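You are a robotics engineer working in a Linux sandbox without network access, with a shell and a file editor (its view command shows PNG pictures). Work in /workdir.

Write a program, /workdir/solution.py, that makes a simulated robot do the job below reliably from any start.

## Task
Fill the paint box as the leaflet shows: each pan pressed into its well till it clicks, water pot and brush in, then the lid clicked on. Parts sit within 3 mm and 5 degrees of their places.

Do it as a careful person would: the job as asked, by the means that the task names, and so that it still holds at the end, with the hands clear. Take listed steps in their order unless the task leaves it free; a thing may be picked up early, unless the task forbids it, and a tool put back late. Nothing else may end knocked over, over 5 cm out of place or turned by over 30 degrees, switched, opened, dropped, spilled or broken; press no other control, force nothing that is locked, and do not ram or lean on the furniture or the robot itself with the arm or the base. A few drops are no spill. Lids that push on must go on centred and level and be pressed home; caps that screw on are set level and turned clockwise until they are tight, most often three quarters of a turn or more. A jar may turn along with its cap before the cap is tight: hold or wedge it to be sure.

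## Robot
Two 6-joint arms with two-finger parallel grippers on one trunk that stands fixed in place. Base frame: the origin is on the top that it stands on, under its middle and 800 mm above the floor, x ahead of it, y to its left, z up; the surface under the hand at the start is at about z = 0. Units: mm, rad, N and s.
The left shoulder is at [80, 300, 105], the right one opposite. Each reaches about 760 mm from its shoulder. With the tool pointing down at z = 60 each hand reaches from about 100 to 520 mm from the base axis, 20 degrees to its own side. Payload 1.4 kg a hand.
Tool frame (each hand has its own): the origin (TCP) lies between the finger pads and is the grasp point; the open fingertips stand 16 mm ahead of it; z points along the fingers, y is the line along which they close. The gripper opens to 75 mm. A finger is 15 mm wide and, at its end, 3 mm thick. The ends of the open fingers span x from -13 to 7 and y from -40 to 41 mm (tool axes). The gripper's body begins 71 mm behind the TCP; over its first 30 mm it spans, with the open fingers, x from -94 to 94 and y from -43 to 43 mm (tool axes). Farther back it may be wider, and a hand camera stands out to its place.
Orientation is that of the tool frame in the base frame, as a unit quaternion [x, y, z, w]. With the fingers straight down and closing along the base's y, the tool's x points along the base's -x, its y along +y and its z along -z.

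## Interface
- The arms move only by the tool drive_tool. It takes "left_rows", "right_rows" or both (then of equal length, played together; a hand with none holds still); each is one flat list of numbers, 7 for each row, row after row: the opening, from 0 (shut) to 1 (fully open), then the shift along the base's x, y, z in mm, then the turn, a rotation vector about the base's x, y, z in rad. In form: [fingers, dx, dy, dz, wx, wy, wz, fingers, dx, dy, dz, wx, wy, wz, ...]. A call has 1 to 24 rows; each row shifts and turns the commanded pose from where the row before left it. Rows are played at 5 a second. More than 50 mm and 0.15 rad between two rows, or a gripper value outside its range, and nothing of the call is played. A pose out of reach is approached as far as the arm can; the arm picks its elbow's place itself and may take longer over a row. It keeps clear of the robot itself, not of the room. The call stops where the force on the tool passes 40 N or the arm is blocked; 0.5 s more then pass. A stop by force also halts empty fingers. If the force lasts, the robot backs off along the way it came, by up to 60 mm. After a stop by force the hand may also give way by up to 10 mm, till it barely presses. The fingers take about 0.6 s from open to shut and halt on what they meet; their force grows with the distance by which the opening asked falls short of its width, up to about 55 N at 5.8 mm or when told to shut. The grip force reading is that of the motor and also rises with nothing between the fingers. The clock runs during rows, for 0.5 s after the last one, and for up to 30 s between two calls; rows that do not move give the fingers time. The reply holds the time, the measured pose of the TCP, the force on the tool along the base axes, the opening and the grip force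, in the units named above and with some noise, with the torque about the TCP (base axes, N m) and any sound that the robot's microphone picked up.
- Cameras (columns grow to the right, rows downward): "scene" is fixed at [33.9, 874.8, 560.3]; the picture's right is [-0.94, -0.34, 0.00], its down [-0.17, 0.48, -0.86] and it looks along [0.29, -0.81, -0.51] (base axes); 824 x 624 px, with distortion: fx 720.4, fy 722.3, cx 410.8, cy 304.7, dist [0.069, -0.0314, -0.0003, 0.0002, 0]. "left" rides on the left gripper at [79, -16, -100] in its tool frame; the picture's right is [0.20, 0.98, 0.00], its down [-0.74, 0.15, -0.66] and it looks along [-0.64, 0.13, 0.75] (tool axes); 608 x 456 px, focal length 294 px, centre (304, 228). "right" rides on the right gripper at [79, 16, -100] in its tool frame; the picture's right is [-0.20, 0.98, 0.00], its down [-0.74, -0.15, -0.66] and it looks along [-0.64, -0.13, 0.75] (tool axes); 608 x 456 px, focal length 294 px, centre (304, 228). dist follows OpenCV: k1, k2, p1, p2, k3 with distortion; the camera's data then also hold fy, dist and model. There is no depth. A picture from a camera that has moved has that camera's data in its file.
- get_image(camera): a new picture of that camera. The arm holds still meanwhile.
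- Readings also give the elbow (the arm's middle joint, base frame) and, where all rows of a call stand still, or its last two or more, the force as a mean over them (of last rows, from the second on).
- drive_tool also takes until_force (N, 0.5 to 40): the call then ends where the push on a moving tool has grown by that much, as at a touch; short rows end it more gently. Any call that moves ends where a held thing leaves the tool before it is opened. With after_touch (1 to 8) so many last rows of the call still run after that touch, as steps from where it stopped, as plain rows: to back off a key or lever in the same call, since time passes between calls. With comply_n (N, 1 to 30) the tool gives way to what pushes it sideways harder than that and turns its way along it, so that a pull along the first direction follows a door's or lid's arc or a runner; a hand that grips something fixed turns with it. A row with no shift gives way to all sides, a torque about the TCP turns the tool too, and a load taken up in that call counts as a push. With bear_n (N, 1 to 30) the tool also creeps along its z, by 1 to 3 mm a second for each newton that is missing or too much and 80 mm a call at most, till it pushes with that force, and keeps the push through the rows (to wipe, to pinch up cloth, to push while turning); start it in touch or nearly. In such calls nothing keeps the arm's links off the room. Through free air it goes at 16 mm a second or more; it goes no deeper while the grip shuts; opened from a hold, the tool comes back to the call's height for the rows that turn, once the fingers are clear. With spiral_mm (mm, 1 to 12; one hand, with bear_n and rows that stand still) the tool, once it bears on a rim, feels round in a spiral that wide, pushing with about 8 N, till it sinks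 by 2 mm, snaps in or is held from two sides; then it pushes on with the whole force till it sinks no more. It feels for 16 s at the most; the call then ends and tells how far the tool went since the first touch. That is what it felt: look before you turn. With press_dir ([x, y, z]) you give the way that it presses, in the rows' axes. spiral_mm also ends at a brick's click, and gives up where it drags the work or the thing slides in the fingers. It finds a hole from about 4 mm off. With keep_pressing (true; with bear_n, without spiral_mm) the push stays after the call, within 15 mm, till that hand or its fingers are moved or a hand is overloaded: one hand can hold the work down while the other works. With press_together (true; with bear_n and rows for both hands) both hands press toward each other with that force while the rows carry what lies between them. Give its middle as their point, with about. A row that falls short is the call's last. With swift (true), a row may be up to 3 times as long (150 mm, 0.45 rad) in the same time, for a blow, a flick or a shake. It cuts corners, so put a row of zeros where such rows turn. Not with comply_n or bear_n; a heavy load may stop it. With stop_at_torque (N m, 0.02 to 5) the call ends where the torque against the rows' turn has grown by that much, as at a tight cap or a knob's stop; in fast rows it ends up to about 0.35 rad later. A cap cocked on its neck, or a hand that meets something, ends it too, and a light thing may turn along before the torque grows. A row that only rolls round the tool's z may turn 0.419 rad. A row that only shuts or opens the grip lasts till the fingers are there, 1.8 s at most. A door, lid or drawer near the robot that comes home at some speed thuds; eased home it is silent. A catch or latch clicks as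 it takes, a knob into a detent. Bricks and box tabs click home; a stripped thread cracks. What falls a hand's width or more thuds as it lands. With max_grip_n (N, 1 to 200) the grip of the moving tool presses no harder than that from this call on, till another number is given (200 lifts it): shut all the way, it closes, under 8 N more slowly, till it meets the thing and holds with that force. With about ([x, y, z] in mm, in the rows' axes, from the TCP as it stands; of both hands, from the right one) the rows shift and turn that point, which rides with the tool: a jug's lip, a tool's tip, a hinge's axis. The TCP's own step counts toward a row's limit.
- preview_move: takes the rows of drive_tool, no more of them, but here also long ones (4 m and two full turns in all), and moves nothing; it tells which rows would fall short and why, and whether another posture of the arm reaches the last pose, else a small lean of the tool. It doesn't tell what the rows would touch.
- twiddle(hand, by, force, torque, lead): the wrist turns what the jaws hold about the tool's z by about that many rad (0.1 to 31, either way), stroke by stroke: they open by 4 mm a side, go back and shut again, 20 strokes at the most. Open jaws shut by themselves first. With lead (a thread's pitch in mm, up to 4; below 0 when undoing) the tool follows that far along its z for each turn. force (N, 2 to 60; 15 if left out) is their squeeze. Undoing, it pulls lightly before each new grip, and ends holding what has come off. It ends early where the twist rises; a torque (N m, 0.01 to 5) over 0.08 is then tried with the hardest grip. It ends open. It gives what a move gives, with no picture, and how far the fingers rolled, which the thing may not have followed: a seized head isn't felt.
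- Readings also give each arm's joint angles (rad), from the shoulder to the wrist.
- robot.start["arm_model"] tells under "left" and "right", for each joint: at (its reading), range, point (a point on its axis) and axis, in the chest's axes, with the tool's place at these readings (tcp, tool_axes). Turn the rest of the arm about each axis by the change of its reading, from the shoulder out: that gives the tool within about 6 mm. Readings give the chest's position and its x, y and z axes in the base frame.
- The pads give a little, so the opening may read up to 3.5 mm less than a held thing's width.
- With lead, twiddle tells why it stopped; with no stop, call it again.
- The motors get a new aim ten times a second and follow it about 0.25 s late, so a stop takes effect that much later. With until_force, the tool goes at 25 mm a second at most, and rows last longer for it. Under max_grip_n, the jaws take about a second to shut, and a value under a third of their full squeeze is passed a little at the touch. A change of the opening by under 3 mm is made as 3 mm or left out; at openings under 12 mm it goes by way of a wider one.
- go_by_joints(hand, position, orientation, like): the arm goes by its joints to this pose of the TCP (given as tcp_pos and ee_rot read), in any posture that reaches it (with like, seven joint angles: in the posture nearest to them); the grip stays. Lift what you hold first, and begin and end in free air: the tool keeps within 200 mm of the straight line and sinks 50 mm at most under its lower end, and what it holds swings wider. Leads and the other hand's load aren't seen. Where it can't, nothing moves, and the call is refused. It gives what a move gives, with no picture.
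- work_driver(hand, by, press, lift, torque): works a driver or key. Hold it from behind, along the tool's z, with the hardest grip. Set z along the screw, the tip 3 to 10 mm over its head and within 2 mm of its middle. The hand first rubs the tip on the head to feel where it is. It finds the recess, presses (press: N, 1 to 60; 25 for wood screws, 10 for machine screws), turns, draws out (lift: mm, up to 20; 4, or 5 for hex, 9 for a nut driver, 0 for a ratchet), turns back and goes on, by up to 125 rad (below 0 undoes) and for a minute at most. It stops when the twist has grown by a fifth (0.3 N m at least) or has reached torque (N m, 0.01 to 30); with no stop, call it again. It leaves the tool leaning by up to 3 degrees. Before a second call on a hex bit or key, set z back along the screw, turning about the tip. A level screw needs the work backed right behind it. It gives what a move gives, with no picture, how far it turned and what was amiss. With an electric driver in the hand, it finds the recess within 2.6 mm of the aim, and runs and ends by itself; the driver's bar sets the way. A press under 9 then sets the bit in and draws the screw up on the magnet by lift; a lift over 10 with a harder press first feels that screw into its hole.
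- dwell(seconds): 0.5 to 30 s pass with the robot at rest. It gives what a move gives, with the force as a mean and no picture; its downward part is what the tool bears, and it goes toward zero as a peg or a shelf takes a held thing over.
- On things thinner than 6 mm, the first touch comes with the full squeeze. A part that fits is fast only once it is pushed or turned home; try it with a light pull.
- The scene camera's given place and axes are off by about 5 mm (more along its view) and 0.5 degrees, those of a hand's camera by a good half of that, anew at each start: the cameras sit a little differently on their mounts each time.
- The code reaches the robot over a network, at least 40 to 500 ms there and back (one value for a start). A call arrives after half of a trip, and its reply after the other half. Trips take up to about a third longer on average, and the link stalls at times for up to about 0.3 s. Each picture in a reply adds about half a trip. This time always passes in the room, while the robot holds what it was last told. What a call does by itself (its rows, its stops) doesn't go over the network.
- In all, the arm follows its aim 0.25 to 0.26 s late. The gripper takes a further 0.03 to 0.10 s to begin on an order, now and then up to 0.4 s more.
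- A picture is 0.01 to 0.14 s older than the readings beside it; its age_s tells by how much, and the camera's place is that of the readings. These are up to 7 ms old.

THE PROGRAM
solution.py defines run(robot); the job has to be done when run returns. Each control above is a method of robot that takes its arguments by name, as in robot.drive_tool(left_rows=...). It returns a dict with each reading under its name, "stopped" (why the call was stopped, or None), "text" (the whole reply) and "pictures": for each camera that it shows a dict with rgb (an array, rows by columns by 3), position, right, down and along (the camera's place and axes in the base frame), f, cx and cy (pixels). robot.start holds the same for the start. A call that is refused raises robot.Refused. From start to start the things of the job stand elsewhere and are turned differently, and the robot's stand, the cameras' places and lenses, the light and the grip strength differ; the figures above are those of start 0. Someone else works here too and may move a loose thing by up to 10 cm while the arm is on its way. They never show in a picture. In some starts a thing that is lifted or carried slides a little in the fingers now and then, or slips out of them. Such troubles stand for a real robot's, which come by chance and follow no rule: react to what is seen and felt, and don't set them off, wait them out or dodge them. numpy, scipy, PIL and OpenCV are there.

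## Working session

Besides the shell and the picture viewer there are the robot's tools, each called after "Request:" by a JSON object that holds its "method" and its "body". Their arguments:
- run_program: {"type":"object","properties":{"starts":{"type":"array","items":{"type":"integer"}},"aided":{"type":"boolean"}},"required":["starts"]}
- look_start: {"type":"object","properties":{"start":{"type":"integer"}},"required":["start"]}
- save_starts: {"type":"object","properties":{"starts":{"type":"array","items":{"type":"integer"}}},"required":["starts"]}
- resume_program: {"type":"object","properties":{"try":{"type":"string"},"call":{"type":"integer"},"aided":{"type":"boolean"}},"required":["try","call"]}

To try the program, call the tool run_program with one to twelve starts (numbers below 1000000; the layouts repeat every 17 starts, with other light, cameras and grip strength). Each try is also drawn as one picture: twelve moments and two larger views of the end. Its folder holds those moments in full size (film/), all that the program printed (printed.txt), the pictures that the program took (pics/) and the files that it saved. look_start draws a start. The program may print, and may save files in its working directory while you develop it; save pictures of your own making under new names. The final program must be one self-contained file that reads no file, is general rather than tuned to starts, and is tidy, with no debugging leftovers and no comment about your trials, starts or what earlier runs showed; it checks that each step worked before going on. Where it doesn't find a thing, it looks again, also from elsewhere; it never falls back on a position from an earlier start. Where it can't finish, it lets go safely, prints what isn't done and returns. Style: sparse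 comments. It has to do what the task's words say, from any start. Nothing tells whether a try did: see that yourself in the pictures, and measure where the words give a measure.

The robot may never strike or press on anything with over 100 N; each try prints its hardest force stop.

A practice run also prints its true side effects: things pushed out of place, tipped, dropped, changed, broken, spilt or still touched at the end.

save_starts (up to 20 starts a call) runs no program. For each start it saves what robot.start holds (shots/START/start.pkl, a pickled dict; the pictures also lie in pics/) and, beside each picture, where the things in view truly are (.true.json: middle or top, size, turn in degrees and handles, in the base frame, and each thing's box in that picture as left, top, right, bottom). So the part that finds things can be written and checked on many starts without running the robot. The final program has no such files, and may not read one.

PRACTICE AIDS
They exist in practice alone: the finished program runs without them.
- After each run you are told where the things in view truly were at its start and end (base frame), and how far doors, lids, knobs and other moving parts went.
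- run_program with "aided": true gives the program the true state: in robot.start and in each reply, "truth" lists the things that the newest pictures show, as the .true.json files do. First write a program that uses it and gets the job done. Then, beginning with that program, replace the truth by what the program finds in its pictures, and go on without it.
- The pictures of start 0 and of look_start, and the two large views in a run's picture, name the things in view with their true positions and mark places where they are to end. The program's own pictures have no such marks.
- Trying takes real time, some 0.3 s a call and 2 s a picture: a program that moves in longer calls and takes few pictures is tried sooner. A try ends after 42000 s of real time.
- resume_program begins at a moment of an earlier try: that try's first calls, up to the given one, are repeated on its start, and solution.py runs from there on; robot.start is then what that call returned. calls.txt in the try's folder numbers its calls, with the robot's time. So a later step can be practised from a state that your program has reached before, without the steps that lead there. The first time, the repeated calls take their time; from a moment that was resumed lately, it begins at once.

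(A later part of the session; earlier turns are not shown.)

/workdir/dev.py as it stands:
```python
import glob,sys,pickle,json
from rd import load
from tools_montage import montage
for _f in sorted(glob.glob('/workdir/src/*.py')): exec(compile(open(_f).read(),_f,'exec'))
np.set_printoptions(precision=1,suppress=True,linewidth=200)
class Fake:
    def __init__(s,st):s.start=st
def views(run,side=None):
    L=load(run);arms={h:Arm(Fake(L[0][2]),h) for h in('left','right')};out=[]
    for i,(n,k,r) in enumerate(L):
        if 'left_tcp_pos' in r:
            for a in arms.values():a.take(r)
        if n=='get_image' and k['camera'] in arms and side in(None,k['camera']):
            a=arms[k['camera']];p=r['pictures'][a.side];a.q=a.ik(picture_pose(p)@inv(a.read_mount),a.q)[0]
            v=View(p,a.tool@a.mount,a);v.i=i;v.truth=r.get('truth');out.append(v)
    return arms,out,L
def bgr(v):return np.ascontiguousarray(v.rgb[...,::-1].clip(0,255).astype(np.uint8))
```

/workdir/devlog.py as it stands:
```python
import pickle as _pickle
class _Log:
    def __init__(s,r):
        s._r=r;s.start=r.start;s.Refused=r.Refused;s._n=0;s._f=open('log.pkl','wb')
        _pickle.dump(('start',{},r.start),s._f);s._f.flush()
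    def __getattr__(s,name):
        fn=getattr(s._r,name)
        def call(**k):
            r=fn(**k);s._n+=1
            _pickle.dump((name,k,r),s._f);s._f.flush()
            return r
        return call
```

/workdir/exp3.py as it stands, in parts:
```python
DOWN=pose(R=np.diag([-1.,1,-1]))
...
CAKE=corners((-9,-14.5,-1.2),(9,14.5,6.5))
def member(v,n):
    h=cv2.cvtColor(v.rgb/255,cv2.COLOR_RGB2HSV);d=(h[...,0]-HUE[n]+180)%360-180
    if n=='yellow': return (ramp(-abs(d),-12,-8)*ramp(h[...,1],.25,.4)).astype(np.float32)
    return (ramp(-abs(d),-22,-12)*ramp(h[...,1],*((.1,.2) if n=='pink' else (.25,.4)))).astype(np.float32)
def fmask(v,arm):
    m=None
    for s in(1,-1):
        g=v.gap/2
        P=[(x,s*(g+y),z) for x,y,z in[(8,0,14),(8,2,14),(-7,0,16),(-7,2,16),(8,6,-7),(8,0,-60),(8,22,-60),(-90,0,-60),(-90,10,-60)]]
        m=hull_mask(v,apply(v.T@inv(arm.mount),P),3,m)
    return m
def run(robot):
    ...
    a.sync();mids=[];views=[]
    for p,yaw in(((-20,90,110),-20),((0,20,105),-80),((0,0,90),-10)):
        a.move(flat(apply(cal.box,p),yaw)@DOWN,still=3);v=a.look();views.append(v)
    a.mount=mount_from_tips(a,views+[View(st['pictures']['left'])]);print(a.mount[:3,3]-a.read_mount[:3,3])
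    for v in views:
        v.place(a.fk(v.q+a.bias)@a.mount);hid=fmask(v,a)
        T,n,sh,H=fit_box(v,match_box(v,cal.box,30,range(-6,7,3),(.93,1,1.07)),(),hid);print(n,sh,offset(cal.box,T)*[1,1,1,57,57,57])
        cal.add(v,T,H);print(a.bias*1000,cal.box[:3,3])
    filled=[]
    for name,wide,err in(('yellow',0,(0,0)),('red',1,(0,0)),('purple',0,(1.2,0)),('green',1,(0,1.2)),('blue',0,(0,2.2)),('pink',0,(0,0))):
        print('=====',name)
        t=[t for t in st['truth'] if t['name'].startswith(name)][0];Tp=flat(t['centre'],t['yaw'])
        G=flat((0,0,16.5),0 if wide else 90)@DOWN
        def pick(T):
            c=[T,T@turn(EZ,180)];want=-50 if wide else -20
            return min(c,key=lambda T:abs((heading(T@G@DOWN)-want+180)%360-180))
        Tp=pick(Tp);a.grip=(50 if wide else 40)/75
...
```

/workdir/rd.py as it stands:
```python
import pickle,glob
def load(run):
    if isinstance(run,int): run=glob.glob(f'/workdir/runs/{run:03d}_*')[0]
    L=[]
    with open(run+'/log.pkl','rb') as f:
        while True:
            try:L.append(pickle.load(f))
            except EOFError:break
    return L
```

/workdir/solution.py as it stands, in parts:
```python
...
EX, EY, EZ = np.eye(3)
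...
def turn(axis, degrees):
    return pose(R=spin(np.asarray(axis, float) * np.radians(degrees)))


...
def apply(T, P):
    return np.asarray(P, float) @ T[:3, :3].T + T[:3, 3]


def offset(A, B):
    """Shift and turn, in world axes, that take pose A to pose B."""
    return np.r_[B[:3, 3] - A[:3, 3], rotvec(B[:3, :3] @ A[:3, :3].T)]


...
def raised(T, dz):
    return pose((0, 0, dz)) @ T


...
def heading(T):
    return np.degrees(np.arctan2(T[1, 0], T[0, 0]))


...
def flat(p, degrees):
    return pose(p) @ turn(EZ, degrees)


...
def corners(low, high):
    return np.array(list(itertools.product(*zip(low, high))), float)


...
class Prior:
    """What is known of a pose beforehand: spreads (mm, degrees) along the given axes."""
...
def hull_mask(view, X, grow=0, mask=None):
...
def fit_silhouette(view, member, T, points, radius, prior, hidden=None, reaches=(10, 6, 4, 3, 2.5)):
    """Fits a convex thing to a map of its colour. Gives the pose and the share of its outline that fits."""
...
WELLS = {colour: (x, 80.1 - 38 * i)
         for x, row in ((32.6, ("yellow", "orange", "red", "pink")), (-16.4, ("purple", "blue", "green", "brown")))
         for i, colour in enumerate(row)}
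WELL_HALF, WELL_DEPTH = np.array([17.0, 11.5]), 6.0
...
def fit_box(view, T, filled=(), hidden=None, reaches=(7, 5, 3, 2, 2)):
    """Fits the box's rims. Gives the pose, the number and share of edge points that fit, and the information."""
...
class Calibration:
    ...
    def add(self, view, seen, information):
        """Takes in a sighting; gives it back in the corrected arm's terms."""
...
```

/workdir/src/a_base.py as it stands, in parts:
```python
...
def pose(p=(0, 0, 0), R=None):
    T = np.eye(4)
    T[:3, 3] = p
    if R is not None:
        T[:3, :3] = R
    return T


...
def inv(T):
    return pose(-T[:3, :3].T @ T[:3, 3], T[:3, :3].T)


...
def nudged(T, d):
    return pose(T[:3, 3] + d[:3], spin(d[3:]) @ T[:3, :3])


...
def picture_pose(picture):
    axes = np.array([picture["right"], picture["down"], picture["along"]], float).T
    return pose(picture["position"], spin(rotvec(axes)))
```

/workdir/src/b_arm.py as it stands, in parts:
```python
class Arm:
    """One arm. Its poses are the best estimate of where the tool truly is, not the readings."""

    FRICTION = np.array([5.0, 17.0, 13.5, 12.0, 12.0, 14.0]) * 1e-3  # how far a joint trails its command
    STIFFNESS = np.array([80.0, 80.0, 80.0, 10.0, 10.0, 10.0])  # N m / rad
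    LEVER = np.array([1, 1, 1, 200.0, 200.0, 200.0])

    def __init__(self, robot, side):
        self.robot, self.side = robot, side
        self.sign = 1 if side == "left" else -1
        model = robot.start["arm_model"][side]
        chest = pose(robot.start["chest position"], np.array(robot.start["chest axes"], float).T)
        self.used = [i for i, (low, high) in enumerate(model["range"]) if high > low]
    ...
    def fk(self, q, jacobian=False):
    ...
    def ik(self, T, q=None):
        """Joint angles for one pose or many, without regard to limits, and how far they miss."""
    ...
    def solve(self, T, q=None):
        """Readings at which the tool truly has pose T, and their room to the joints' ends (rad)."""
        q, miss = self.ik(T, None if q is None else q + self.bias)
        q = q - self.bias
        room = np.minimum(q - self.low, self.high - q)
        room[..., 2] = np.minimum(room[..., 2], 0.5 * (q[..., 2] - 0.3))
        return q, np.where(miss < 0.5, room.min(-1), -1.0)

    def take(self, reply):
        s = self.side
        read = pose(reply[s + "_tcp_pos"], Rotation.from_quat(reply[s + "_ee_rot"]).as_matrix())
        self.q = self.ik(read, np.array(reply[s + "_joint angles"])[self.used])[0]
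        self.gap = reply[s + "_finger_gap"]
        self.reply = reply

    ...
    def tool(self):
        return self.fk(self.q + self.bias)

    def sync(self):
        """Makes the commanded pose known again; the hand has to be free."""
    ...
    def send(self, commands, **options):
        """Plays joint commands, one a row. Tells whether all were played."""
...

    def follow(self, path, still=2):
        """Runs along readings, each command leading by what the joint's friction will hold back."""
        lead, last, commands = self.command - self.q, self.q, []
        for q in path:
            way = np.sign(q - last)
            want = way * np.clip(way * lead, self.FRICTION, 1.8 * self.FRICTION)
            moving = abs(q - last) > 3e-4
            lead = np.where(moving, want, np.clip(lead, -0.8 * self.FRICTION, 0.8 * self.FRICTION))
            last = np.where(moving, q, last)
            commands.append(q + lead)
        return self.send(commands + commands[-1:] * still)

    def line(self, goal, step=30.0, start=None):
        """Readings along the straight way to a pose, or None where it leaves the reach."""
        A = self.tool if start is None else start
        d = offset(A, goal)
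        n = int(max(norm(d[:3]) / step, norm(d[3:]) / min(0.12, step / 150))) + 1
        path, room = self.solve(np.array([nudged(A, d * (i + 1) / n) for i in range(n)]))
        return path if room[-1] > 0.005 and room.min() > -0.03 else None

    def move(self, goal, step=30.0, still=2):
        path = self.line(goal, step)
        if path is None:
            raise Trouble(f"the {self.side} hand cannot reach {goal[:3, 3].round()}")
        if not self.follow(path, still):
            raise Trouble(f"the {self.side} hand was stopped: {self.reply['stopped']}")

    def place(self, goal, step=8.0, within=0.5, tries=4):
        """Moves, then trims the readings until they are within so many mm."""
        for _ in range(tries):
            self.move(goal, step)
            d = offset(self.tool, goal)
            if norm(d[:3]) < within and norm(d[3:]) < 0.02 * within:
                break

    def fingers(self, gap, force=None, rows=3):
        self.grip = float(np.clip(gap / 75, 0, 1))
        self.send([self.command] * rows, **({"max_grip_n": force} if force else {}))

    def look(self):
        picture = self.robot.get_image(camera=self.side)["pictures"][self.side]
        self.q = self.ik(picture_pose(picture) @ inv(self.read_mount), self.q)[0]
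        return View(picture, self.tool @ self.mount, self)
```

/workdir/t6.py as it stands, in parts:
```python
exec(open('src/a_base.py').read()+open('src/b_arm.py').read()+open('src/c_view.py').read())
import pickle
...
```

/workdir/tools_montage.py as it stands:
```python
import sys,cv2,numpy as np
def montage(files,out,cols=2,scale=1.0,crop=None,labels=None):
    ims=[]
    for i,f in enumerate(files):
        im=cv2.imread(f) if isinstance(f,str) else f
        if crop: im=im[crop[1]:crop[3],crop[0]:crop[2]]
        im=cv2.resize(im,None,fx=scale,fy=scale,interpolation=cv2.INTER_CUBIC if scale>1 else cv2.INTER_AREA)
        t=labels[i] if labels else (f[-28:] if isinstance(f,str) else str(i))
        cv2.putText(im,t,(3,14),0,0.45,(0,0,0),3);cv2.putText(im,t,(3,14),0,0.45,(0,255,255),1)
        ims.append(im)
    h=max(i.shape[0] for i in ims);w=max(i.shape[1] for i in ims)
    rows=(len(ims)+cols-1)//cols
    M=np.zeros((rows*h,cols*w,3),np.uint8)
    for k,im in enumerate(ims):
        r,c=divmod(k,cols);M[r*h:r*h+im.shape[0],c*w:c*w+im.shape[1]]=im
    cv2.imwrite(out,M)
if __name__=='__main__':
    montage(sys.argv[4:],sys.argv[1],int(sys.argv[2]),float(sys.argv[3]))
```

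```bash
cd /workdir && cat > layouts.py <<'E'
import json,glob,pickle
def things(s):
    T={}
    for f in sorted(glob.glob(f'/workdir/shots/{s}/pics/*.true.json')):
        d=json.load(open(f))
        for t in (d if isinstance(d,list) else d.get('things',d)):
            T.setdefault(t['name']+(str(t['centre']) if 'dish' in t['name'] or 'pencil' in t['name'] else ''),t)
    return T
if __name__=='__main__':
  for s in range(17):
    T=things(s);o=[]
    for k in('short mop','paint box lid','little water','yellow','orange','red','pink','purple','blue','green','brown','paint box leaflet'):
        t=[t for n,t in T.items() if n.startswith(k)]
        if t:t=t[0];o.append(f"{k.split()[-1][:3]}({t['centre'][0]:.0f},{t['centre'][1]:.0f},{t['centre'][2]:.0f}|{t['yaw']:.0f}"+(f" T{t['tilt']}" if t['tilt'] and k!='short mop' else '')+")")
        else:o.append(k+'?')
    print(s,' '.join(o))
E
python layouts.py
```

```text
0 mop(410,50,23|59) lid(348,-177,37|-5) wat(197,218,20|26 T29) yel(345,315,17|-90) ora(193,331,12|-170 T34) red(355,240,17|-50) pin(421,363,13|10 T21) pur(246,293,17|-54) blu(420,315,17|-90) gre(474,266,14|-123 T21) bro(477,329,12|-179 T28) lea(633,256,133|-90)
1 mop(410,-50,23|55) lid(324,-327,37|-166) wat(240,220,23|118) yel(380,155,17|16) ora(207,162,17|-57) red(378,289,8|39) pin(336,154,17|-7) pur(270,159,17|-90) blu(437,255,16|-157 T28) gre(423,349,8|-144) bro(469,156,16|45 T31) lea(620,155,133|-92)
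2 mop(360,0,23|57) lid(276,-283,37|166) wat(238,165,23|74) yel(319,262,17|-32) ora(213,285,17|-25) red(331,198,17|28) pin(417,355,8|91) pur(224,227,17|82) blu(294,373,8|-53) gre(365,287,17|2) bro(422,242,15|84 T27) lea(566,198,133|-88)
3 mop(410,100,23|61) lid(375,-196,37|-103) wat(247,276,23|-124) yel(378,378,17|176) ora(229,395,17|-75) red(453,465,8|107) pin(430,314,17|-165) pur(301,388,17|34) blu(337,492,8|43) gre(371,320,17|-58) bro(341,264,17|-51) paint box leaflet?
4 mop(410,50,23|54) lid(317,-191,37|131) wat(215,228,23|83) yel(344,289,17|-26) ora(294,199,17|159) red(409,388,8|122) pin(342,410,8|-4) pur(210,339,17|42) blu(391,278,17|-157) gre(348,206,17|-42) bro(471,431,8|-130) lea(625,247,133|-88)
5 mop(410,-150,23|58) lid(363,-349,37|-170) wat(290,53,23|-115) yel(468,235,8|-176) ora(262,-12,17|61) red(395,129,17|55) pin(345,3,17|-90) pur(223,96,17|6) blu(402,214,8|-173) gre(353,237,8|-105) bro(473,131,14|91 T27) paint box leaflet?
6 mop(410,50,23|55) lid(301,-229,36|-158 T5) wat(296,206,23|177) yel(456,447,8|-172) ora(284,357,15|-34 T23) red(475,262,14|29 T31) pin(333,454,8|-75) pur(231,235,17|-88) blu(361,365,12|180 T18) gre(345,259,17|-90) bro(417,374,8|-84) lea(610,249,133|-88)
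7 mop(410,-50,23|59) lid(369,-307,37|-28) wat(219,105,23|89) yel(471,265,8|-120) ora(274,112,17|140) red(386,159,17|-114) pin(326,104,17|36) pur(209,207,17|33) blu(374,214,17|1) gre(348,317,8|-29) bro(420,103,17|-90) lea(608,150,133|-89)
8 mop(410,-150,23|56) lid(324,-400,37|171) wat(222,41,23|-40) yel(480,99,8|0) ora(198,123,15|-113 T24) red(333,230,8|84) pin(339,143,17|-21) pur(291,141,17|85) blu(422,198,8|-134) gre(406,131,17|-89) bro(394,80,17|52) paint box leaflet?
9 mop(360,-50,23|56) lid(281,-242,37|174) wat(220,103,23|-90) yel(310,149,17|-103) ora(134,253,11|-14 T90) red(309,307,8|142) pin(273,202,17|47) pur(146,88,14|76 T22) blu(426,145,12|-6 T35) gre(424,201,14|94 T24) bro(376,329,8|9) lea(569,150,133|-94)
10 mop(410,0,23|58) lid(338,-279,37|25) wat(280,186,23|65) yel(358,335,8|-48) ora(309,278,17|9) red(341,213,17|23) pin(478,270,8|176) pur(196,154,14|54 T22) blu(412,267,17|-177) gre(437,396,8|-76) bro(351,139,17|59) lea(624,205,133|-88)
11 mop(410,-50,23|55) lid(305,-310,37|-52) wat(215,163,23|-177) yel(325,270,8|116) ora(282,115,17|129) red(476,322,8|170) pin(480,138,8|-1) pur(270,159,17|-90) blu(449,190,17|65) gre(374,149,17|-45) bro(420,103,17|-90) paint box leaflet?
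12 mop(410,-50,23|62) lid(374,-329,37|-73) wat(233,93,23|-149) yel(362,231,17|-73) ora(197,249,14|79 T27) red(490,231,11|168 T90) pin(345,103,17|-90) pur(261,222,17|141) blu(363,154,17|100) gre(431,145,17|-110) bro(420,103,17|-90) lea(605,140,133|-90)
13 mop(360,0,23|54) lid(263,-281,37|65) wat(236,138,23|89) yel(283,312,13|-165 T20) ora(165,293,17|-54) red(342,216,17|-11) pin(293,194,17|-44) pur(181,209,17|135) blu(295,137,17|-6) gre(440,276,11|156 T90) bro(351,279,17|82) lea(555,190,133|-90)
14 mop(410,-50,23|62) lid(382,-325,37|92) wat(291,171,23|-134) yel(324,233,17|30) ora(194,167,12|-3 T31) red(450,259,14|147 T22) pin(489,157,8|180) pur(198,220,14|-95 T26) blu(409,195,17|-80) gre(345,159,17|-90) bro(386,245,17|29) paint box leaflet?
15 mop(410,-50,23|63) lid(371,-327,37|-31) wat(291,188,23|74) yel(365,311,8|22) ora(191,125,8|180) red(371,236,17|-179) pin(407,174,17|180) pur(295,245,17|-107) blu(472,146,14|87 T27) gre(475,266,11|40 T90) bro(420,103,17|-90) lea(617,149,133|-88)
16 mop(410,-50,23|55) lid(303,-349,37|67) wat(460,-149,23|-122) yel(474,320,8|95) ora(233,241,17|-50) red(324,177,17|47) pin(370,304,8|149) pur(218,183,17|-102) blu(373,245,17|-83) gre(360,116,17|-104) bro(432,266,13|148 T18) lea(605,140,133|-90)
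```

```bash
cd /workdir && python tools_montage.py tmp/m.png 3 0.75 runs/006_start4/pics/{014,020,034,045,059,064}_left.png
```

```text
(no output)
```

View /workdir/tmp/m.png

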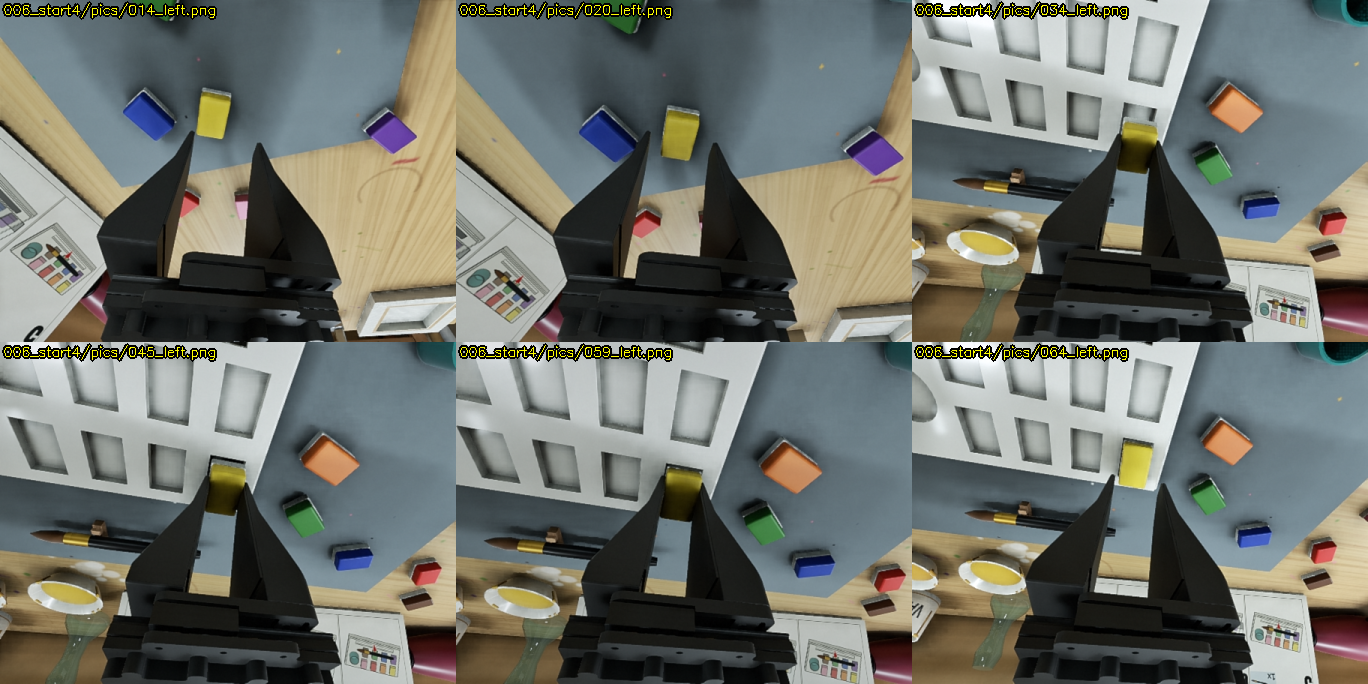

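```bash
cd /workdir && cat > t9.py <<'E'
from dev import *
import sys
def lagdata(run,side='left'):
    L=load(run);a=Arm(Fake(L[0][2]),side);C=None;out=[]
    for n,k,r in L[1:]:
        if n=='get_image':
            if k['camera']==side and out:
                p=r['pictures'][side];q=a.ik(picture_pose(p)@inv(a.read_mount),a.q)[0];out[-1]['creep']=q-a.q;a.q=q
            continue
        q0=a.q.copy();a.take(r)
        if n=='go_by_joints':
            if k['hand']==side:C=pose(k['position'],Rotation.from_quat(k['orientation']).as_matrix())
            continue
        if side+'_rows' not in k or C is None:continue
        rows=np.reshape(k[side+'_rows'],(-1,7));cs=[C]
        for w in rows:C=nudged(C,w[1:]);cs.append(C)
        if r['stopped'] or 'out of reach' in r['text']:C=None;continue
        cq=a.ik(np.array(cs),a.q)[0]
        out.append(dict(q0=q0,q=a.q.copy(),cq=cq,f=r[side+'_force'],z=a.tool[2,3],n=len(rows)))
    return out
if __name__=='__main__':
  D=lagdata(6)
  for j in range(6):
    print('joint',j)
    for lo,hi in((-1e9,-100),(-100,-30),(-30,-10),(-10,-4),(-4,-1),(-1,1),(1,4),(4,10),(10,30),(30,100),(100,1e9)):
        v=[(d['cq'][-1,j]-d['q'][j])*1000 for d in D if lo<(d['q'][j]-d['q0'][j])*1000<=hi and d['z']>55]
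        c=[d['creep'][j]*1000 for d in D if lo<(d['q'][j]-d['q0'][j])*1000<=hi and d['z']>55 and 'creep' in d]
        if v:print(f'  {lo:.0f}..{hi:.0f} n={len(v)} lag',np.percentile(v,[10,50,90]),'creep',np.round(np.mean(c),1) if c else '')
E
python t9.py
```

```text
joint 0
  -1000000000..-100 n=6 lag [-7.  -3.9 -3. ] creep 
  -100..-30 n=1 lag [-4.7 -4.7 -4.7] creep 1.4
  -10..-4 n=18 lag [-5.6 -3.5 -1.9] creep 0.4
  -4..-1 n=16 lag [-5.8 -1.4  3.1] creep 1.3
  -1..1 n=17 lag [-5.9 -1.3  3.8] creep 0.9
  1..4 n=10 lag [-5.2 -3.3  4. ] creep 0.8
  4..10 n=17 lag [0.9 2.9 4.8] creep 0.5
  100..1000000000 n=8 lag [-1.3  2.4  8.3] creep 1.5
joint 1
  -1000000000..-100 n=4 lag [-21.5 -11.9   2.6] creep -0.8
  -100..-30 n=11 lag [-13.6  -9.7  14.9] creep 1.0
  -30..-10 n=7 lag [-23.4 -17.2 -11.2] creep -2.2
  -10..-4 n=8 lag [-22.1 -19.8 -14.4] creep -3.0
  -4..-1 n=14 lag [-20.6 -17.3 -14.6] creep 0.3
  -1..1 n=11 lag [-23.7 -20.2  12.8] creep -3.6
  1..4 n=8 lag [-22.5  16.1  22.3] creep -2.6
  4..10 n=9 lag [12.  15.6 17.1] creep -0.4
  10..30 n=11 lag [10.8 15.4 18.6] creep -1.6
  30..100 n=4 lag [-8.7 15.1 20.1] creep -1.3
  100..1000000000 n=6 lag [10.8 13.9 20.1] creep -5.6
joint 2
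  -1000000000..-100 n=24 lag [-24.1 -17.7  -7.1] creep 0.7
  -100..-30 n=2 lag [-14.3 -13.5 -12.6] creep 
  -30..-10 n=1 lag [-15.8 -15.8 -15.8] creep -1.2
  -10..-4 n=11 lag [-16.4 -13.6  -7.7] creep 1.8
  -4..-1 n=14 lag [-16.3 -15.3 -12.9] creep 0.3
  -1..1 n=7 lag [-19.1 -17.1  22.7] creep 0.8
  1..4 n=3 lag [-18.1 -12.1   9. ] creep 4.5
  4..10 n=10 lag [ 7.2 10.  14.7] creep 4.0
  10..30 n=1 lag [8.4 8.4 8.4] creep 
  30..100 n=10 lag [ 8.1 10.5 16.4] creep 1.9
  100..1000000000 n=10 lag [-15.5   8.5  16.8] creep -0.1
joint 3
  -1000000000..-100 n=10 lag [-16.5  -9.8  -4.8] creep 0.0
  -100..-30 n=11 lag [-12.6  -9.7   3.5] creep -0.3
  -30..-10 n=6 lag [-7.4 -6.3  7.3] creep -0.9
  -10..-4 n=8 lag [-12.4  -9.7  -6.7] creep 1.6
  -4..-1 n=8 lag [-17.2 -11.   -3.6] creep 0.1
  -1..1 n=1 lag [16.7 16.7 16.7] creep 
  1..4 n=7 lag [-10.   12.1  15.8] creep 0.3
  4..10 n=17 lag [ 6.2  9.  12.2] creep -1.8
  10..30 n=3 lag [5.8 6.3 8.5] creep -4.5
  30..100 n=2 lag [1.9 5.2 8.6] creep 
  100..1000000000 n=20 lag [ 6.3 11.1 15. ] creep 0.8
joint 4
  -100..-30 n=1 lag [10.4 10.4 10.4] creep 
  -30..-10 n=4 lag [-9.7 -4.4  3.8] creep 
  -10..-4 n=20 lag [-11.5 -10.1  -7.6] creep 1.2
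  -4..-1 n=16 lag [-10.9   3.8  11.4] creep 1.2
  -1..1 n=16 lag [-3.5  9.5 13.3] creep 0.6
  1..4 n=15 lag [ 8.5 10.  13.3] creep 0.5
  4..10 n=17 lag [ 8.   9.8 12.6] creep 0.6
  10..30 n=3 lag [-3.9  8.8 13.4] creep 2.7
  30..100 n=1 lag [8.5 8.5 8.5] creep 
joint 5
  -1000000000..-100 n=8 lag [-12.4 -11.5  -9.3] creep -0.3
  -30..-10 n=10 lag [-9.3 -7.4 -6. ] creep 0.8
  -10..-4 n=14 lag [-12.8  -9.   -6.1] creep 0.9
  -4..-1 n=14 lag [-12.6  -6.7  -2.7] creep 0.9
  -1..1 n=4 lag [-12.2  -0.1   7.9] creep 0.8
  1..4 n=10 lag [ 8.7 11.5 16. ] creep 2.8
  4..10 n=21 lag [ 9.3 11.4 13.9] creep 1.5
  10..30 n=5 lag [ 6.3  8.2 11.4] creep 0.9
  100..1000000000 n=7 lag [10.5 12.  16.1] creep 1.3
```

```bash
cd /workdir && python - <<'E'
s=open('src/b_arm.py').read()
s=s.replace("""    FRICTION = np.array([5.0, 17.0, 13.5, 12.0, 12.0, 14.0]) * 1e-3  # how far a joint trails its command
""","""    FRICTION = np.array([2.8, 13.5, 10.0, 8.5, 8.5, 9.0]) * 1e-3  # how far a joint trails its command
    FINE = np.array([1.0, 1.3, 1.3, 2.0, 2.0, 4.0]) * 1e-3  # smaller moves are not tried
""")
old=s[s.index("    def follow("):s.index("    def line(")]
new='''    def follow(self, path, still=2):
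        """Runs along readings, each command leading by what the joint's friction will hold back."""
        lead, last, commands = self.command - self.q, self.q, []
        for q in path:
            way = np.sign(q - last)
            most = np.where(abs(q - self.q) < 0.015, 2.2, 1.1) * self.FRICTION
            moving = abs(q - last) > self.FINE
            lead = np.where(moving, way * np.clip(way * lead, self.FRICTION, most), np.clip(lead, -self.FRICTION, self.FRICTION))
            last = np.where(moving, q, last)
            commands.append(last + lead)
        return self.send(commands + commands[-1:] * still)

'''
s=s.replace(old,new)
s=s.replace('''    def fingers(self''','''    def effort(self, force, point):
        """The change of command that makes a blocked tool push with this force at this point."""
        T, J = self.fk(self.q + self.bias, True)
        return (J[:3] + np.cross(J[3:].T, point - T[:3, 3]).T).T @ force / 1000 / self.STIFFNESS

    def fingers(self''')
open('src/b_arm.py','w').write(s)
e=open('exp3.py').read()
head=e[:e.index("    filled=[]")]
body='''    filled=[];S=[1,1,1,57,57,57]
    for name,wide,err in(('yellow',0,(0,0)),('orange',0,(1.5,1.5)),('red',0,(-1.5,-1.5)),('pink',0,(0,0)),('purple',1,(0,0)),('blue',1,(-1.5,1.5)),('green',1,(1.5,-1.5)),('brown',1,(0,0))):
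        print('=====',name)
        t=[t for t in st['truth'] if t['name'].startswith(name)][0];Tp=flat(t['centre'],t['yaw'])
        G=flat((0,0,15),0 if wide else 90)@DOWN
        def pick(T):
            c=[T,T@turn(EZ,180)];want=-50 if wide else -20
            return min(c,key=lambda T:abs((heading(T@G@DOWN)-want+180)%360-180))
        Tp=pick(Tp);a.grip=(50 if wide else 40)/75
        a.move(raised(Tp@G,60));a.place(raised(Tp@G,25),within=1.5)
        v=a.look();T2,q=fit_silhouette(v,member(v,name),Tp,CAKE,1.5,Prior(Tp,[15,15,4],[1,1,10]),fmask(v,a),(20,12,8,5,3,2.5));print('pan',q,offset(Tp,T2)*S);Tp=T2
        a.place(raised(Tp@G,0),within=.8);print('  at',offset(raised(Tp@G,0),a.tool)*S)
        hold=inv(a.tool)@Tp
        a.fingers(0,55,6);print('gap',a.gap,a.reply['left_finger_force'],a.reply['left_force'])
        a.move(raised(a.tool,50));hold=inv(G)
        Tw=pick(cal.box@flat((*WELLS[name],8-WELL_DEPTH),90));rel=inv(cal.box)@Tw
        sx,sy=(1,1) if len(filled)%2 else (-1,-1)
        if len(filled)%4>1:sy=-sy
        corner=np.array([11*sx,16.5*sy,-8])
        def entry(m,h,k):
            return Tw@pose(corner+[sx*(.5-m),sy*(.5-m),6+h])@turn(EY,12*sx*k)@turn(EX,-8*sy*k)@pose(-corner)@inv(hold)
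        a.move(raised(entry(3,0,1),45));a.place(entry(3,12,1),within=1.5)
        for it in range(2):
            v=a.look();hid=fmask(v,a);tool=a.tool
            T2,q=fit_silhouette(v,member(v,name),tool@hold,CAKE,1.5,Prior(tool@inv(G),[2,.5,1.2],[1,6,1],tool[:3,:3]),hid,(8,5,3,2.5));hold=inv(tool)@T2
            hull_mask(v,apply(T2,corners((-11,-16.5,-8),(11,16.5,8))),3,hid)
            for f in filled:hull_mask(v,apply(cal.box@flat((*WELLS[f],2),90),corners((-11,-16.5,-2),(11,16.5,8))),4,hid)
            T,n,sh,H=fit_box(v,cal.box,filled,hid,(10,7,5,3,2,2));T=cal.add(v,T,H)
            Tw=T@pose((*err,0))@rel
            print('hold',round(q,2),offset(inv(G),hold)*S,'box',n,round(sh,2),cal.box[:3,3],'true',tr(name)['centre'],'est',(a.tool@hold)[:3,3])
            if it<1:a.place(entry(3,4,1),within=.6)
        for m,h,k,pl in((3,-2.7,1,1),(-2.5,-2.7,1,0),(-2,-4.5,.5,0),(-1.5,-6,0,0),(.5,-6,0,0)):
            if pl:a.place(entry(m,h,k),step=2,within=.8,tries=2)
            else:a.move(entry(m,h,k),step=1.5)
            print(' ',(m,h,k),offset(entry(m,h,k)@hold,a.tool@hold)*S,a.reply['left_force'],tr(name)['centre'],tr(name)['tilt'],a.sounds);a.sounds=''
        goal=Tw@inv(hold)
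        base=a.command.copy();tau=a.effort([0,0,-1],(a.tool@hold)[:3,3]);f0=0
        for f in(6,12,18,24,30):
            a.send([base+tau*x for x in np.linspace(f0,f,3)[1:]]+[base+tau*f]*2);f0=f
            print(' F',f,offset(Tw,a.tool@hold)*S,a.reply['left_force'],tr(name)['centre'],tr(name)['tilt'],a.sounds,a.reply['stopped'])
            if a.sounds:break
        a.sounds=''
        a.send([base+tau*x for x in np.linspace(f,0,4)]);a.fingers(a.gap+8,rows=4)
        a.move(raised(a.tool,40),step=10);a.look();print('end',tr(name),cal.box[:3,3]);filled.append(name)
        a.move(raised(a.tool,30))
    a.grip=1
    P=lambda n:np.array([t for t in st['truth'] if t['name'].startswith(n)][0]['centre'],float)
    for c,hs in((P('little'),(70,35)),(P('short'),(70,35))):
        for yaw in(0,-70):
            for h in hs:
                a.move(flat(c+[0,0,h],yaw)@DOWN,still=3);a.look()
    a.move(flat((300,300,110),0)@DOWN)
    a=arms[1];a.sync();c=P('paint box lid')
    for yaw in(0,45,90):
        for h in(85,50):
            a.move(flat(c+[0,0,h],yaw)@DOWN,still=3);a.look()
    for d,yaw in(((-90,0,60),0),((0,-100,60),80),((-80,-80,60),40)):
        a.move(flat(c+d,yaw)@DOWN,still=3);a.look()
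    a.move(flat((300,-300,110),0)@DOWN);robot.get_image(camera='scene')
'''
open('exp4.py','w').write(head+body)
E
cat src/[a-d]*.py devlog.py exp4.py > solution.py; python -m py_compile solution.py
```

```text
(no output)
```

Request:
{"method": "run_program", "body": {"starts": [4,7], "aided": true}}

```text
start 4: the program crashed; ended at 72 s after 46 calls; force stops 0; side effects: pan orange is still touched; picture: runs/007_start4/film.png
truly, at the start (base frame, mm): little water pot middle [215.0, 228.0, 23.0], turned 83.0 degrees; short mop brush middle [410.0, 50.0, 23.0], turned 54.0 degrees; yellow paint pan middle [344.0, 289.0, 17.0], turned -26.0 degrees; orange paint pan middle [294.0, 199.0, 17.0], turned 159.0 degrees; red paint pan middle [409.0, 388.0, 8.0], turned 122.0 degrees; pink paint pan middle [342.0, 410.0, 8.0], turned -4.0 degrees; purple paint pan middle [210.0, 339.0, 17.0], turned 42.0 degrees; blue paint pan middle [391.0, 278.0, 17.0], turned -157.0 degrees; green paint pan middle [348.0, 206.0, 17.0], turned -42.0 degrees; brown paint pan middle [471.0, 431.0, 8.0], turned -130.0 degrees; paint box lid middle [317.0, -191.0, 37.0], turned 131.0 degrees; paint dish middle [550.0, -340.0, 11.0], turned 90.0 degrees; paint dish middle [560.0, -245.0, 11.0], turned 90.0 degrees; paint box leaflet middle [625.0, 247.0, 133.0], turned -88.0 degrees; blunt pencil middle [364.0, -490.0, 3.0], turned 95.0 degrees; paint dish middle [550.0, -150.0, 11.0], turned 90.0 degrees
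truly, at the end (base frame, mm): little water pot middle [215.0, 228.0, 23.0], turned 83.0 degrees; short mop brush middle [410.0, 50.0, 23.0], turned 54.0 degrees; yellow paint pan middle [318.0, 130.0, 30.0], turned -89.0 degrees; orange paint pan middle [297.0, 198.0, 67.0], turned 160.0 degrees; pink paint pan middle [342.0, 410.0, 8.0], turned -4.0 degrees; purple paint pan middle [210.0, 339.0, 17.0], turned 42.0 degrees; blue paint pan middle [391.0, 278.0, 17.0], turned -157.0 degrees; green paint pan middle [348.0, 206.0, 17.0], turned -42.0 degrees; paint box lid middle [317.0, -191.0, 37.0], turned 131.0 degrees; porcelain paint box middle [285.0, 50.0, 19.0], turned -90.0 degrees; paint box board middle [335.0, 50.0, 11.0], turned -90.0 degrees; paint dish middle [550.0, -340.0, 11.0], turned 90.0 degrees; paint dish middle [560.0, -245.0, 11.0], turned 90.0 degrees; blunt pencil middle [364.0, -490.0, 3.0], turned 95.0 degrees; paint dish middle [550.0, -150.0, 11.0], turned 90.0 degrees; blunt pencil middle [392.0, -500.0, 3.0], turned 91.0 degrees
[ 1.6  2.3 -5.4]
488 0.9701789264413518 [ 5.9 13.2 -4.8  3.1  0.2  1.9]
[  9.3  -5.8  -0.3 -26.8 -39.1 -10.3] [289.7  45.7  28. ]
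450 0.9719222462203023 [-2.8  0.7  2.3  0.2 -0.  -0.3]
[  3.   -0.5  -2.4 -31.3 -40.4 -21.2] [290.8  46.1  28. ]
530 0.9981167608286252 [ 0.2 -0.3  0.7  0.  -0.1  0.4]
[  2.3   0.8  -3.1 -31.6 -40.8 -25. ] [291.1  46.   28. ]
===== yellow
pan 0.9627725889975018 [ 8.  -4.9 -0.2 -0.5  0.4  0.9]
  at [-0.   0.3 -0.4 -0.   0.3  0.1]
gap 20.7 55.2 [-0.9, 1.7, 3.9]
hold 0.93 [2.2 0.3 0.8 0.1 0.6 0.2] box 269 0.94 [292.6  46.   28. ] true [317.0, 135.0, 51.0] est [324.1 128.9  51.5]
hold 0.86 [ 2.4  0.4  0.7 -0.1  0.2  0.3] box 265 0.94 [293.2  45.9  28. ] true [320.0, 131.0, 43.0] est [327.5 125.4  43.3]
  (3, -2.7, 1) [-0.3  0.7 -0.5  0.2  0.1  0. ] [3.1, -0.2, 0.7] [320.0, 131.0, 36.0] 15 
  (-2.5, -2.7, 1) [ 3.1 -2.  -0.2 -0.3 -0.6 -0.3] [5.5, -3.8, 0.2] [317.0, 132.0, 36.0] 16 
  (-2, -4.5, 0.5) [ 2.1 -2.   1.7 -1.  -0.5 -0.1] [-5.4, 3.7, 0.2] [318.0, 131.0, 35.0] 9 
  (-1.5, -6, 0) [ 0.7 -0.8  2.5 -0.9 -0.   0.2] [-5.0, 4.7, 1.3] [318.0, 130.0, 31.0] 2 
  (0.5, -6, 0) [-1.1  1.   2.4 -0.   0.   0.1] [-4.9, 4.0, 1.3] [318.0, 130.0, 31.0] 1 
 F 6 [-0.8  0.9  1.9  0.1  0.   0.1] [-3.2, 2.8, 7.6] [318.0, 130.0, 31.0] 1  None
 F 12 [-0.6  1.2  1.4  0.3  0.4  0.1] [-4.2, 2.0, 13.5] [318.0, 130.0, 31.0] 0  None
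 F 18 [-1.1  0.7 -0.1  0.4  0.4  0.1] [-2.1, 1.7, 18.1] [318.0, 130.0, 30.0] 0 heard: snap None
end {'name': 'yellow paint pan', 'centre': [318.0, 130.0, 30.0], 'size': [22.0, 33.0, 16.0], 'yaw': -89.0, 'tilt': 0, 'foot_top_z': [22.0, 38.0]} [293.2  45.9  28. ]
===== orange
pan 0.9613057015277754 [ 9.5 -3.6  0.7 -0.4  0.3  0.1]
  at [ 3.3 -0.3  1.8 -0.  -0.6  0. ]
gap 20.7 55.1 [-1.1, -0.6, 0.1]
Traceback (most recent call last):
  File "solution.py", line 621, in run
    a.move(raised(entry(3,0,1),45));a.place(entry(3,12,1),within=1.5)
    ~~~~~~^^^^^^^^^^^^^^^^^^^^^^^^^
  File "solution.py", line 235, in move
    raise Trouble(f"the {self.side} hand cannot reach {goal[:3, 3].round()}")
<run_path>.Trouble: the left hand cannot reach [327.  85. 100.]

start 7: the program crashed; ended at 5 s after 3 calls; force stops 0; side effects: none; picture: runs/007_start7/film.png
truly, at the start (base frame, mm): little water pot middle [219.0, 105.0, 23.0], turned 89.0 degrees; short mop brush middle [410.0, -50.0, 23.0], turned 59.0 degrees; yellow paint pan middle [471.0, 265.0, 8.0], turned -120.0 degrees; orange paint pan middle [274.0, 112.0, 17.0], turned 140.0 degrees; red paint pan middle [386.0, 159.0, 17.0], turned -114.0 degrees; pink paint pan middle [326.0, 104.0, 17.0], turned 36.0 degrees; purple paint pan middle [209.0, 207.0, 17.0], turned 33.0 degrees; blue paint pan middle [374.0, 214.0, 17.0], turned 1.0 degrees; green paint pan middle [348.0, 317.0, 8.0], turned -29.0 degrees; brown paint pan middle [420.0, 103.0, 17.0], turned -90.0 degrees; paint box lid middle [369.0, -307.0, 37.0], turned -28.0 degrees; paint dish middle [550.0, -250.0, 11.0], turned 90.0 degrees; paint dish middle [560.0, -345.0, 11.0], turned 90.0 degrees; paint dish middle [550.0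, -440.0, 11.0], turned 90.0 degrees; dish of linseed oil middle [540.0, -130.0, 11.0], turned 90.0 degrees; paint box leaflet middle [608.0, 150.0, 133.0], turned -89.0 degrees
truly, at the end (base frame, mm): little water pot middle [219.0, 105.0, 23.0], turned 89.0 degrees; short mop brush middle [410.0, -50.0, 23.0], turned 59.0 degrees; yellow paint pan middle [471.0, 265.0, 8.0], turned -120.0 degrees; orange paint pan middle [274.0, 112.0, 17.0], turned 140.0 degrees; red paint pan middle [386.0, 159.0, 17.0], turned -114.0 degrees; pink paint pan middle [326.0, 104.0, 17.0], turned 36.0 degrees; purple paint pan middle [209.0, 207.0, 17.0], turned 33.0 degrees; blue paint pan middle [374.0, 214.0, 17.0], turned 1.0 degrees; green paint pan middle [348.0, 317.0, 8.0], turned -29.0 degrees; brown paint pan middle [420.0, 103.0, 17.0], turned -90.0 degrees; paint box lid middle [369.0, -307.0, 37.0], turned -28.0 degrees; porcelain paint box middle [285.0, -50.0, 19.0], turned -90.0 degrees; paint box board middle [335.0, -50.0, 11.0], turned -90.0 degrees; paint dish middle [550.0, -250.0, 11.0], turned 90.0 degrees; paint dish middle [560.0, -345.0, 11.0], turned 90.0 degrees; paint dish middle [550.0, -440.0, 11.0], turned 90.0 degrees
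Traceback (most recent call last):
  File "solution.py", line 594, in run
    a.move(flat(apply(cal.box,p),yaw)@DOWN,still=3);v=a.look();views.append(v)
    ~~~~~~^^^^^^^^^^^^^^^^^^^^^^^^^^^^^^^^^^^^^^^^^
  File "solution.py", line 235, in move
    raise Trouble(f"the {self.side} hand cannot reach {goal[:3, 3].round()}")
<run_path>.Trouble: the left hand cannot reach [285. -30. 133.]
```

```bash
cd /workdir && cat > t10.py <<'E'
from dev import *
from t9 import lagdata
st=pickle.load(open('shots/0/start.pkl','rb'));a=Arm(Fake(st),'left');print(a.low*1000,a.high*1000,a.points)
DOWN=pose(R=np.diag([-1.,1,-1]))
zs=np.arange(20,400,5.)
for yaw in(0,90,-135):
  print('yaw',yaw,'radius from shoulder');print('     ',np.arange(50,601,50))
  for pitch in(-30,-15,0,10,20,30,45):
    row=[]
    for r in range(50,601,50):
        T=np.array([pose((80+r,300,z))@turn(EY,-pitch)@turn(EZ,yaw)@DOWN for z in zs]);q,room=a.solve(T)
        ok=zs[room>.03];row.append(f'{ok.min():.0f}-{ok.max():.0f}' if len(ok) else '-')
    print(f'{pitch:4d}',' '.join(f'{x:>7}' for x in row))
D=lagdata('runs/007_start4')
for d in D[-9:]:print((d['q']-d['q0'])*1000,(d['cq'][-1]-d['q'])*1000,(d['cq'][-1]-d['cq'][0])*1000,d['f'],round(d['z'],1),d['n'])
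E
python t10.py
```

```text
[-2583.1 -1535.9    34.9 -1535.9    34.9 -2059.5] [3019.4 2059.5 3054.3 1535.9 3106.7 2059.5] [[ 60.1 300.1  64. ]
 [ 80.1 299.9 104.9]
 [192.3 298.7 343.9]
 [444.3 296.1 354.1]
 [482.9 295.7 279.6]
 [443.  295.8 244.8]]
yaw 0 radius from shoulder
      [ 50 100 150 200 250 300 350 400 450 500 550 600]
 -30   20-95   20-95   20-85   20-65   20-30       -       -       -       -       -       -       -
 -15  20-105  20-120  20-125  20-120  20-105   20-75   20-30       -       -       -       -       -
   0  20-120  20-150  20-165  20-170  20-165  20-150  20-125   20-85       -       -       -       -
  10  20-130  20-170  20-195  20-205  20-210  20-200  20-180  20-150  20-100       -       -       -
  20  20-150  20-200  20-230  20-245  20-250  20-250  20-235  20-210  20-170   20-95       -       -
  30  20-170  20-230  20-265  20-290  20-295  20-295  20-290  20-265  20-235  20-175   20-90       -
  45       -  40-300  20-335  20-360  20-370  20-370  20-365  20-345  20-310  20-270  20-210  20-130
yaw 90 radius from shoulder
      [ 50 100 150 200 250 300 350 400 450 500 550 600]
 -30   20-70   20-75   20-70   20-60   20-35       -       -       -       -       -       -       -
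 -15   20-80  20-100  20-110  20-115  20-105   20-85   20-55       -       -       -       -       -
   0   20-95  20-130  20-155  20-165  20-170  20-165  20-150  20-120   20-75       -       -       -
  10  20-100  20-150  20-185  20-205  20-215  20-215  20-205  20-185  20-150   20-95       -       -
  20   20-80  20-170  20-220  20-245  20-260  20-265  20-260  20-245  20-220  20-175   20-90       -
  30   20-40  20-180  20-255  20-290  20-310  20-320  20-315  20-305  20-280  20-240  20-175   20-80
  45   20-40  20-105  25-315  20-370  20-390  20-395  20-395  20-385  20-365  20-325  20-280  20-215
yaw -135 radius from shoulder
      [ 50 100 150 200 250 300 350 400 450 500 550 600]
 -30       -       -       -       -       -       -       -       -       -       -       -       -
 -15   20-50       -       -       -       -       -       -       -       -       -       -       -
   0   20-55  20-105       -       -       -       -       -       -       -       -       -       -
  10   20-45  20-125       -       -       -       -       -       -       -       -       -       -
  20   20-25  20-135  20-205       -       -       -       -       -       -       -       -       -
  30   20-35  20-105  20-245       -       -       -       -       -       -       -       -       -
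  45   20-60   25-50  40-300       -       -       -       -       -       -       -       -       -
[-272.6 -387.3  529.1 -158.9   -1.3  931.2] [ -5.5 -11.    5.4  -6.3 -11.8  12.4] [-281.  -384.7  555.  -180.6  -21.8  935.5] [4.4, -1.8, 1.9] 88.6 13
[  -2.1   34.3  112.8 -141.5   -0.4    2.5] [ -2.9  11.1   6.5  -8.  -10.2   6.5] [   0.5   56.4  113.8 -143.1    1.2   -3.4] [-0.4, -1.4, 2.9] 52.9 7
[-0.3 -2.8  1.1 -4.2 -2.4 -0.5] [ -2.5 -13.1 -14.6  -3.9 -10.9   7. ] [  0.1 -27.  -20.    0.   -3.1  -0. ] [-2.4, -0.3, -1.6] 53.3 3
[   0.2   72.5   34.9 -103.5   -7.6   -1.5] [ -1.5  11.7   3.6  -3.6 -12.3   9.6] [  0.  100.   49.4 -99.8  -8.8  -0. ] [0.0, -1.9, 3.1] 28.2 6
[ 0.4 -0.9 -0.1  2.5  1.2  2.1] [ -1.9 -14.4 -16.4  10.9  -9.7  13. ] [ -0.  -27.  -20.   17.    3.8   5.5] [-1.0, -1.3, -3.0] 28.4 3
[-0.5 -0.1 -1.9  0.5 -1.3 -0.6] [ -1.4 -13.4 -20.8  12.8 -10.9   9.6] [ 0.   0.9 -6.4  2.4 -2.4 -4. ] [-0.7, -1.5, -2.3] 28.9 3
[ -0.5  -1.3 -12.4  -0.3   1.    3.7] [ -0.9 -12.1 -12.8   8.8  -9.5   9.9] [-0.  -0.  -4.5 -4.3  2.4  4. ] [-0.1, -0.9, -1.6] 31.9 3
[ 0.3  0.4 -1.3  0.9  0.  -1.3] [ -1.2 -12.5 -11.6   8.   -9.5  11.2] [0. 0. 0. 0. 0. 0.] [-1.1, -0.6, 0.1] 32.1 6
[  -0.6  -55.9 -148.6  201.7    0.2   -0.6] [ -0.6 -11.4 -13.5  11.7  -8.7   9.6] [   0.   -54.8 -150.6  205.4    1.    -2.2] [0.3, 0.4, -1.6] 81.8 4
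```

```bash
cd /workdir
cat > exp5.py <<'E'
DOWN=pose(R=np.diag([-1.,1,-1]))
def run(robot):
    np.set_printoptions(precision=1,suppress=True,linewidth=200)
    a=Arm(robot,'left');a.sync();g=flat((300,130,75),-20)@DOWN
    a.move(raised(g,20));a.move(g,step=8);q1=a.solve(g)[0]
    print('ramps')
    for s in(1,-1):
        c=a.command.copy();q0=a.q.copy()
        for i in range(1,25):
            c=c+s*np.array([1,2,2,2,2,2])*1e-3;a.send([c]);print(s,i,(a.q-q0)*1000,(c-a.q)*1000)
    print('approaches')
    for g in(flat((300,130,65),-20)@DOWN,flat((300,0,65),-40)@DOWN,flat((420,330,65),10)@DOWN):
      a.move(raised(g,20));q1=a.solve(g)[0]
      for n in(2,4,8):
        for rep in range(3):
            d=q1-a.solve(raised(g,15))[0];d=np.where(abs(d)<.018,.018*np.array([1,np.sign(d[1]),np.sign(d[2]),np.sign(d[3]),1,1]),d)
            d=d+rep*.002*np.sign(d)
            F=np.sign(d)*a.FRICTION
            a.send([q1-d-F]*3);qa=a.q.copy()
            a.send([q1-d*(1-(i+1)/n)+F for i in range(n)]+[q1+F]*2);e=(a.q-q1)*1000
            a.send([q1+F]*2)
            print(n,rep,'start',(qa-q1)*1000,'err',e,'later',(a.q-q1)*1000,offset(g,a.tool)[:3])
E
cat src/[a-d]*.py exp5.py > solution.py; python -m py_compile solution.py
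```

```text
(no output)
```

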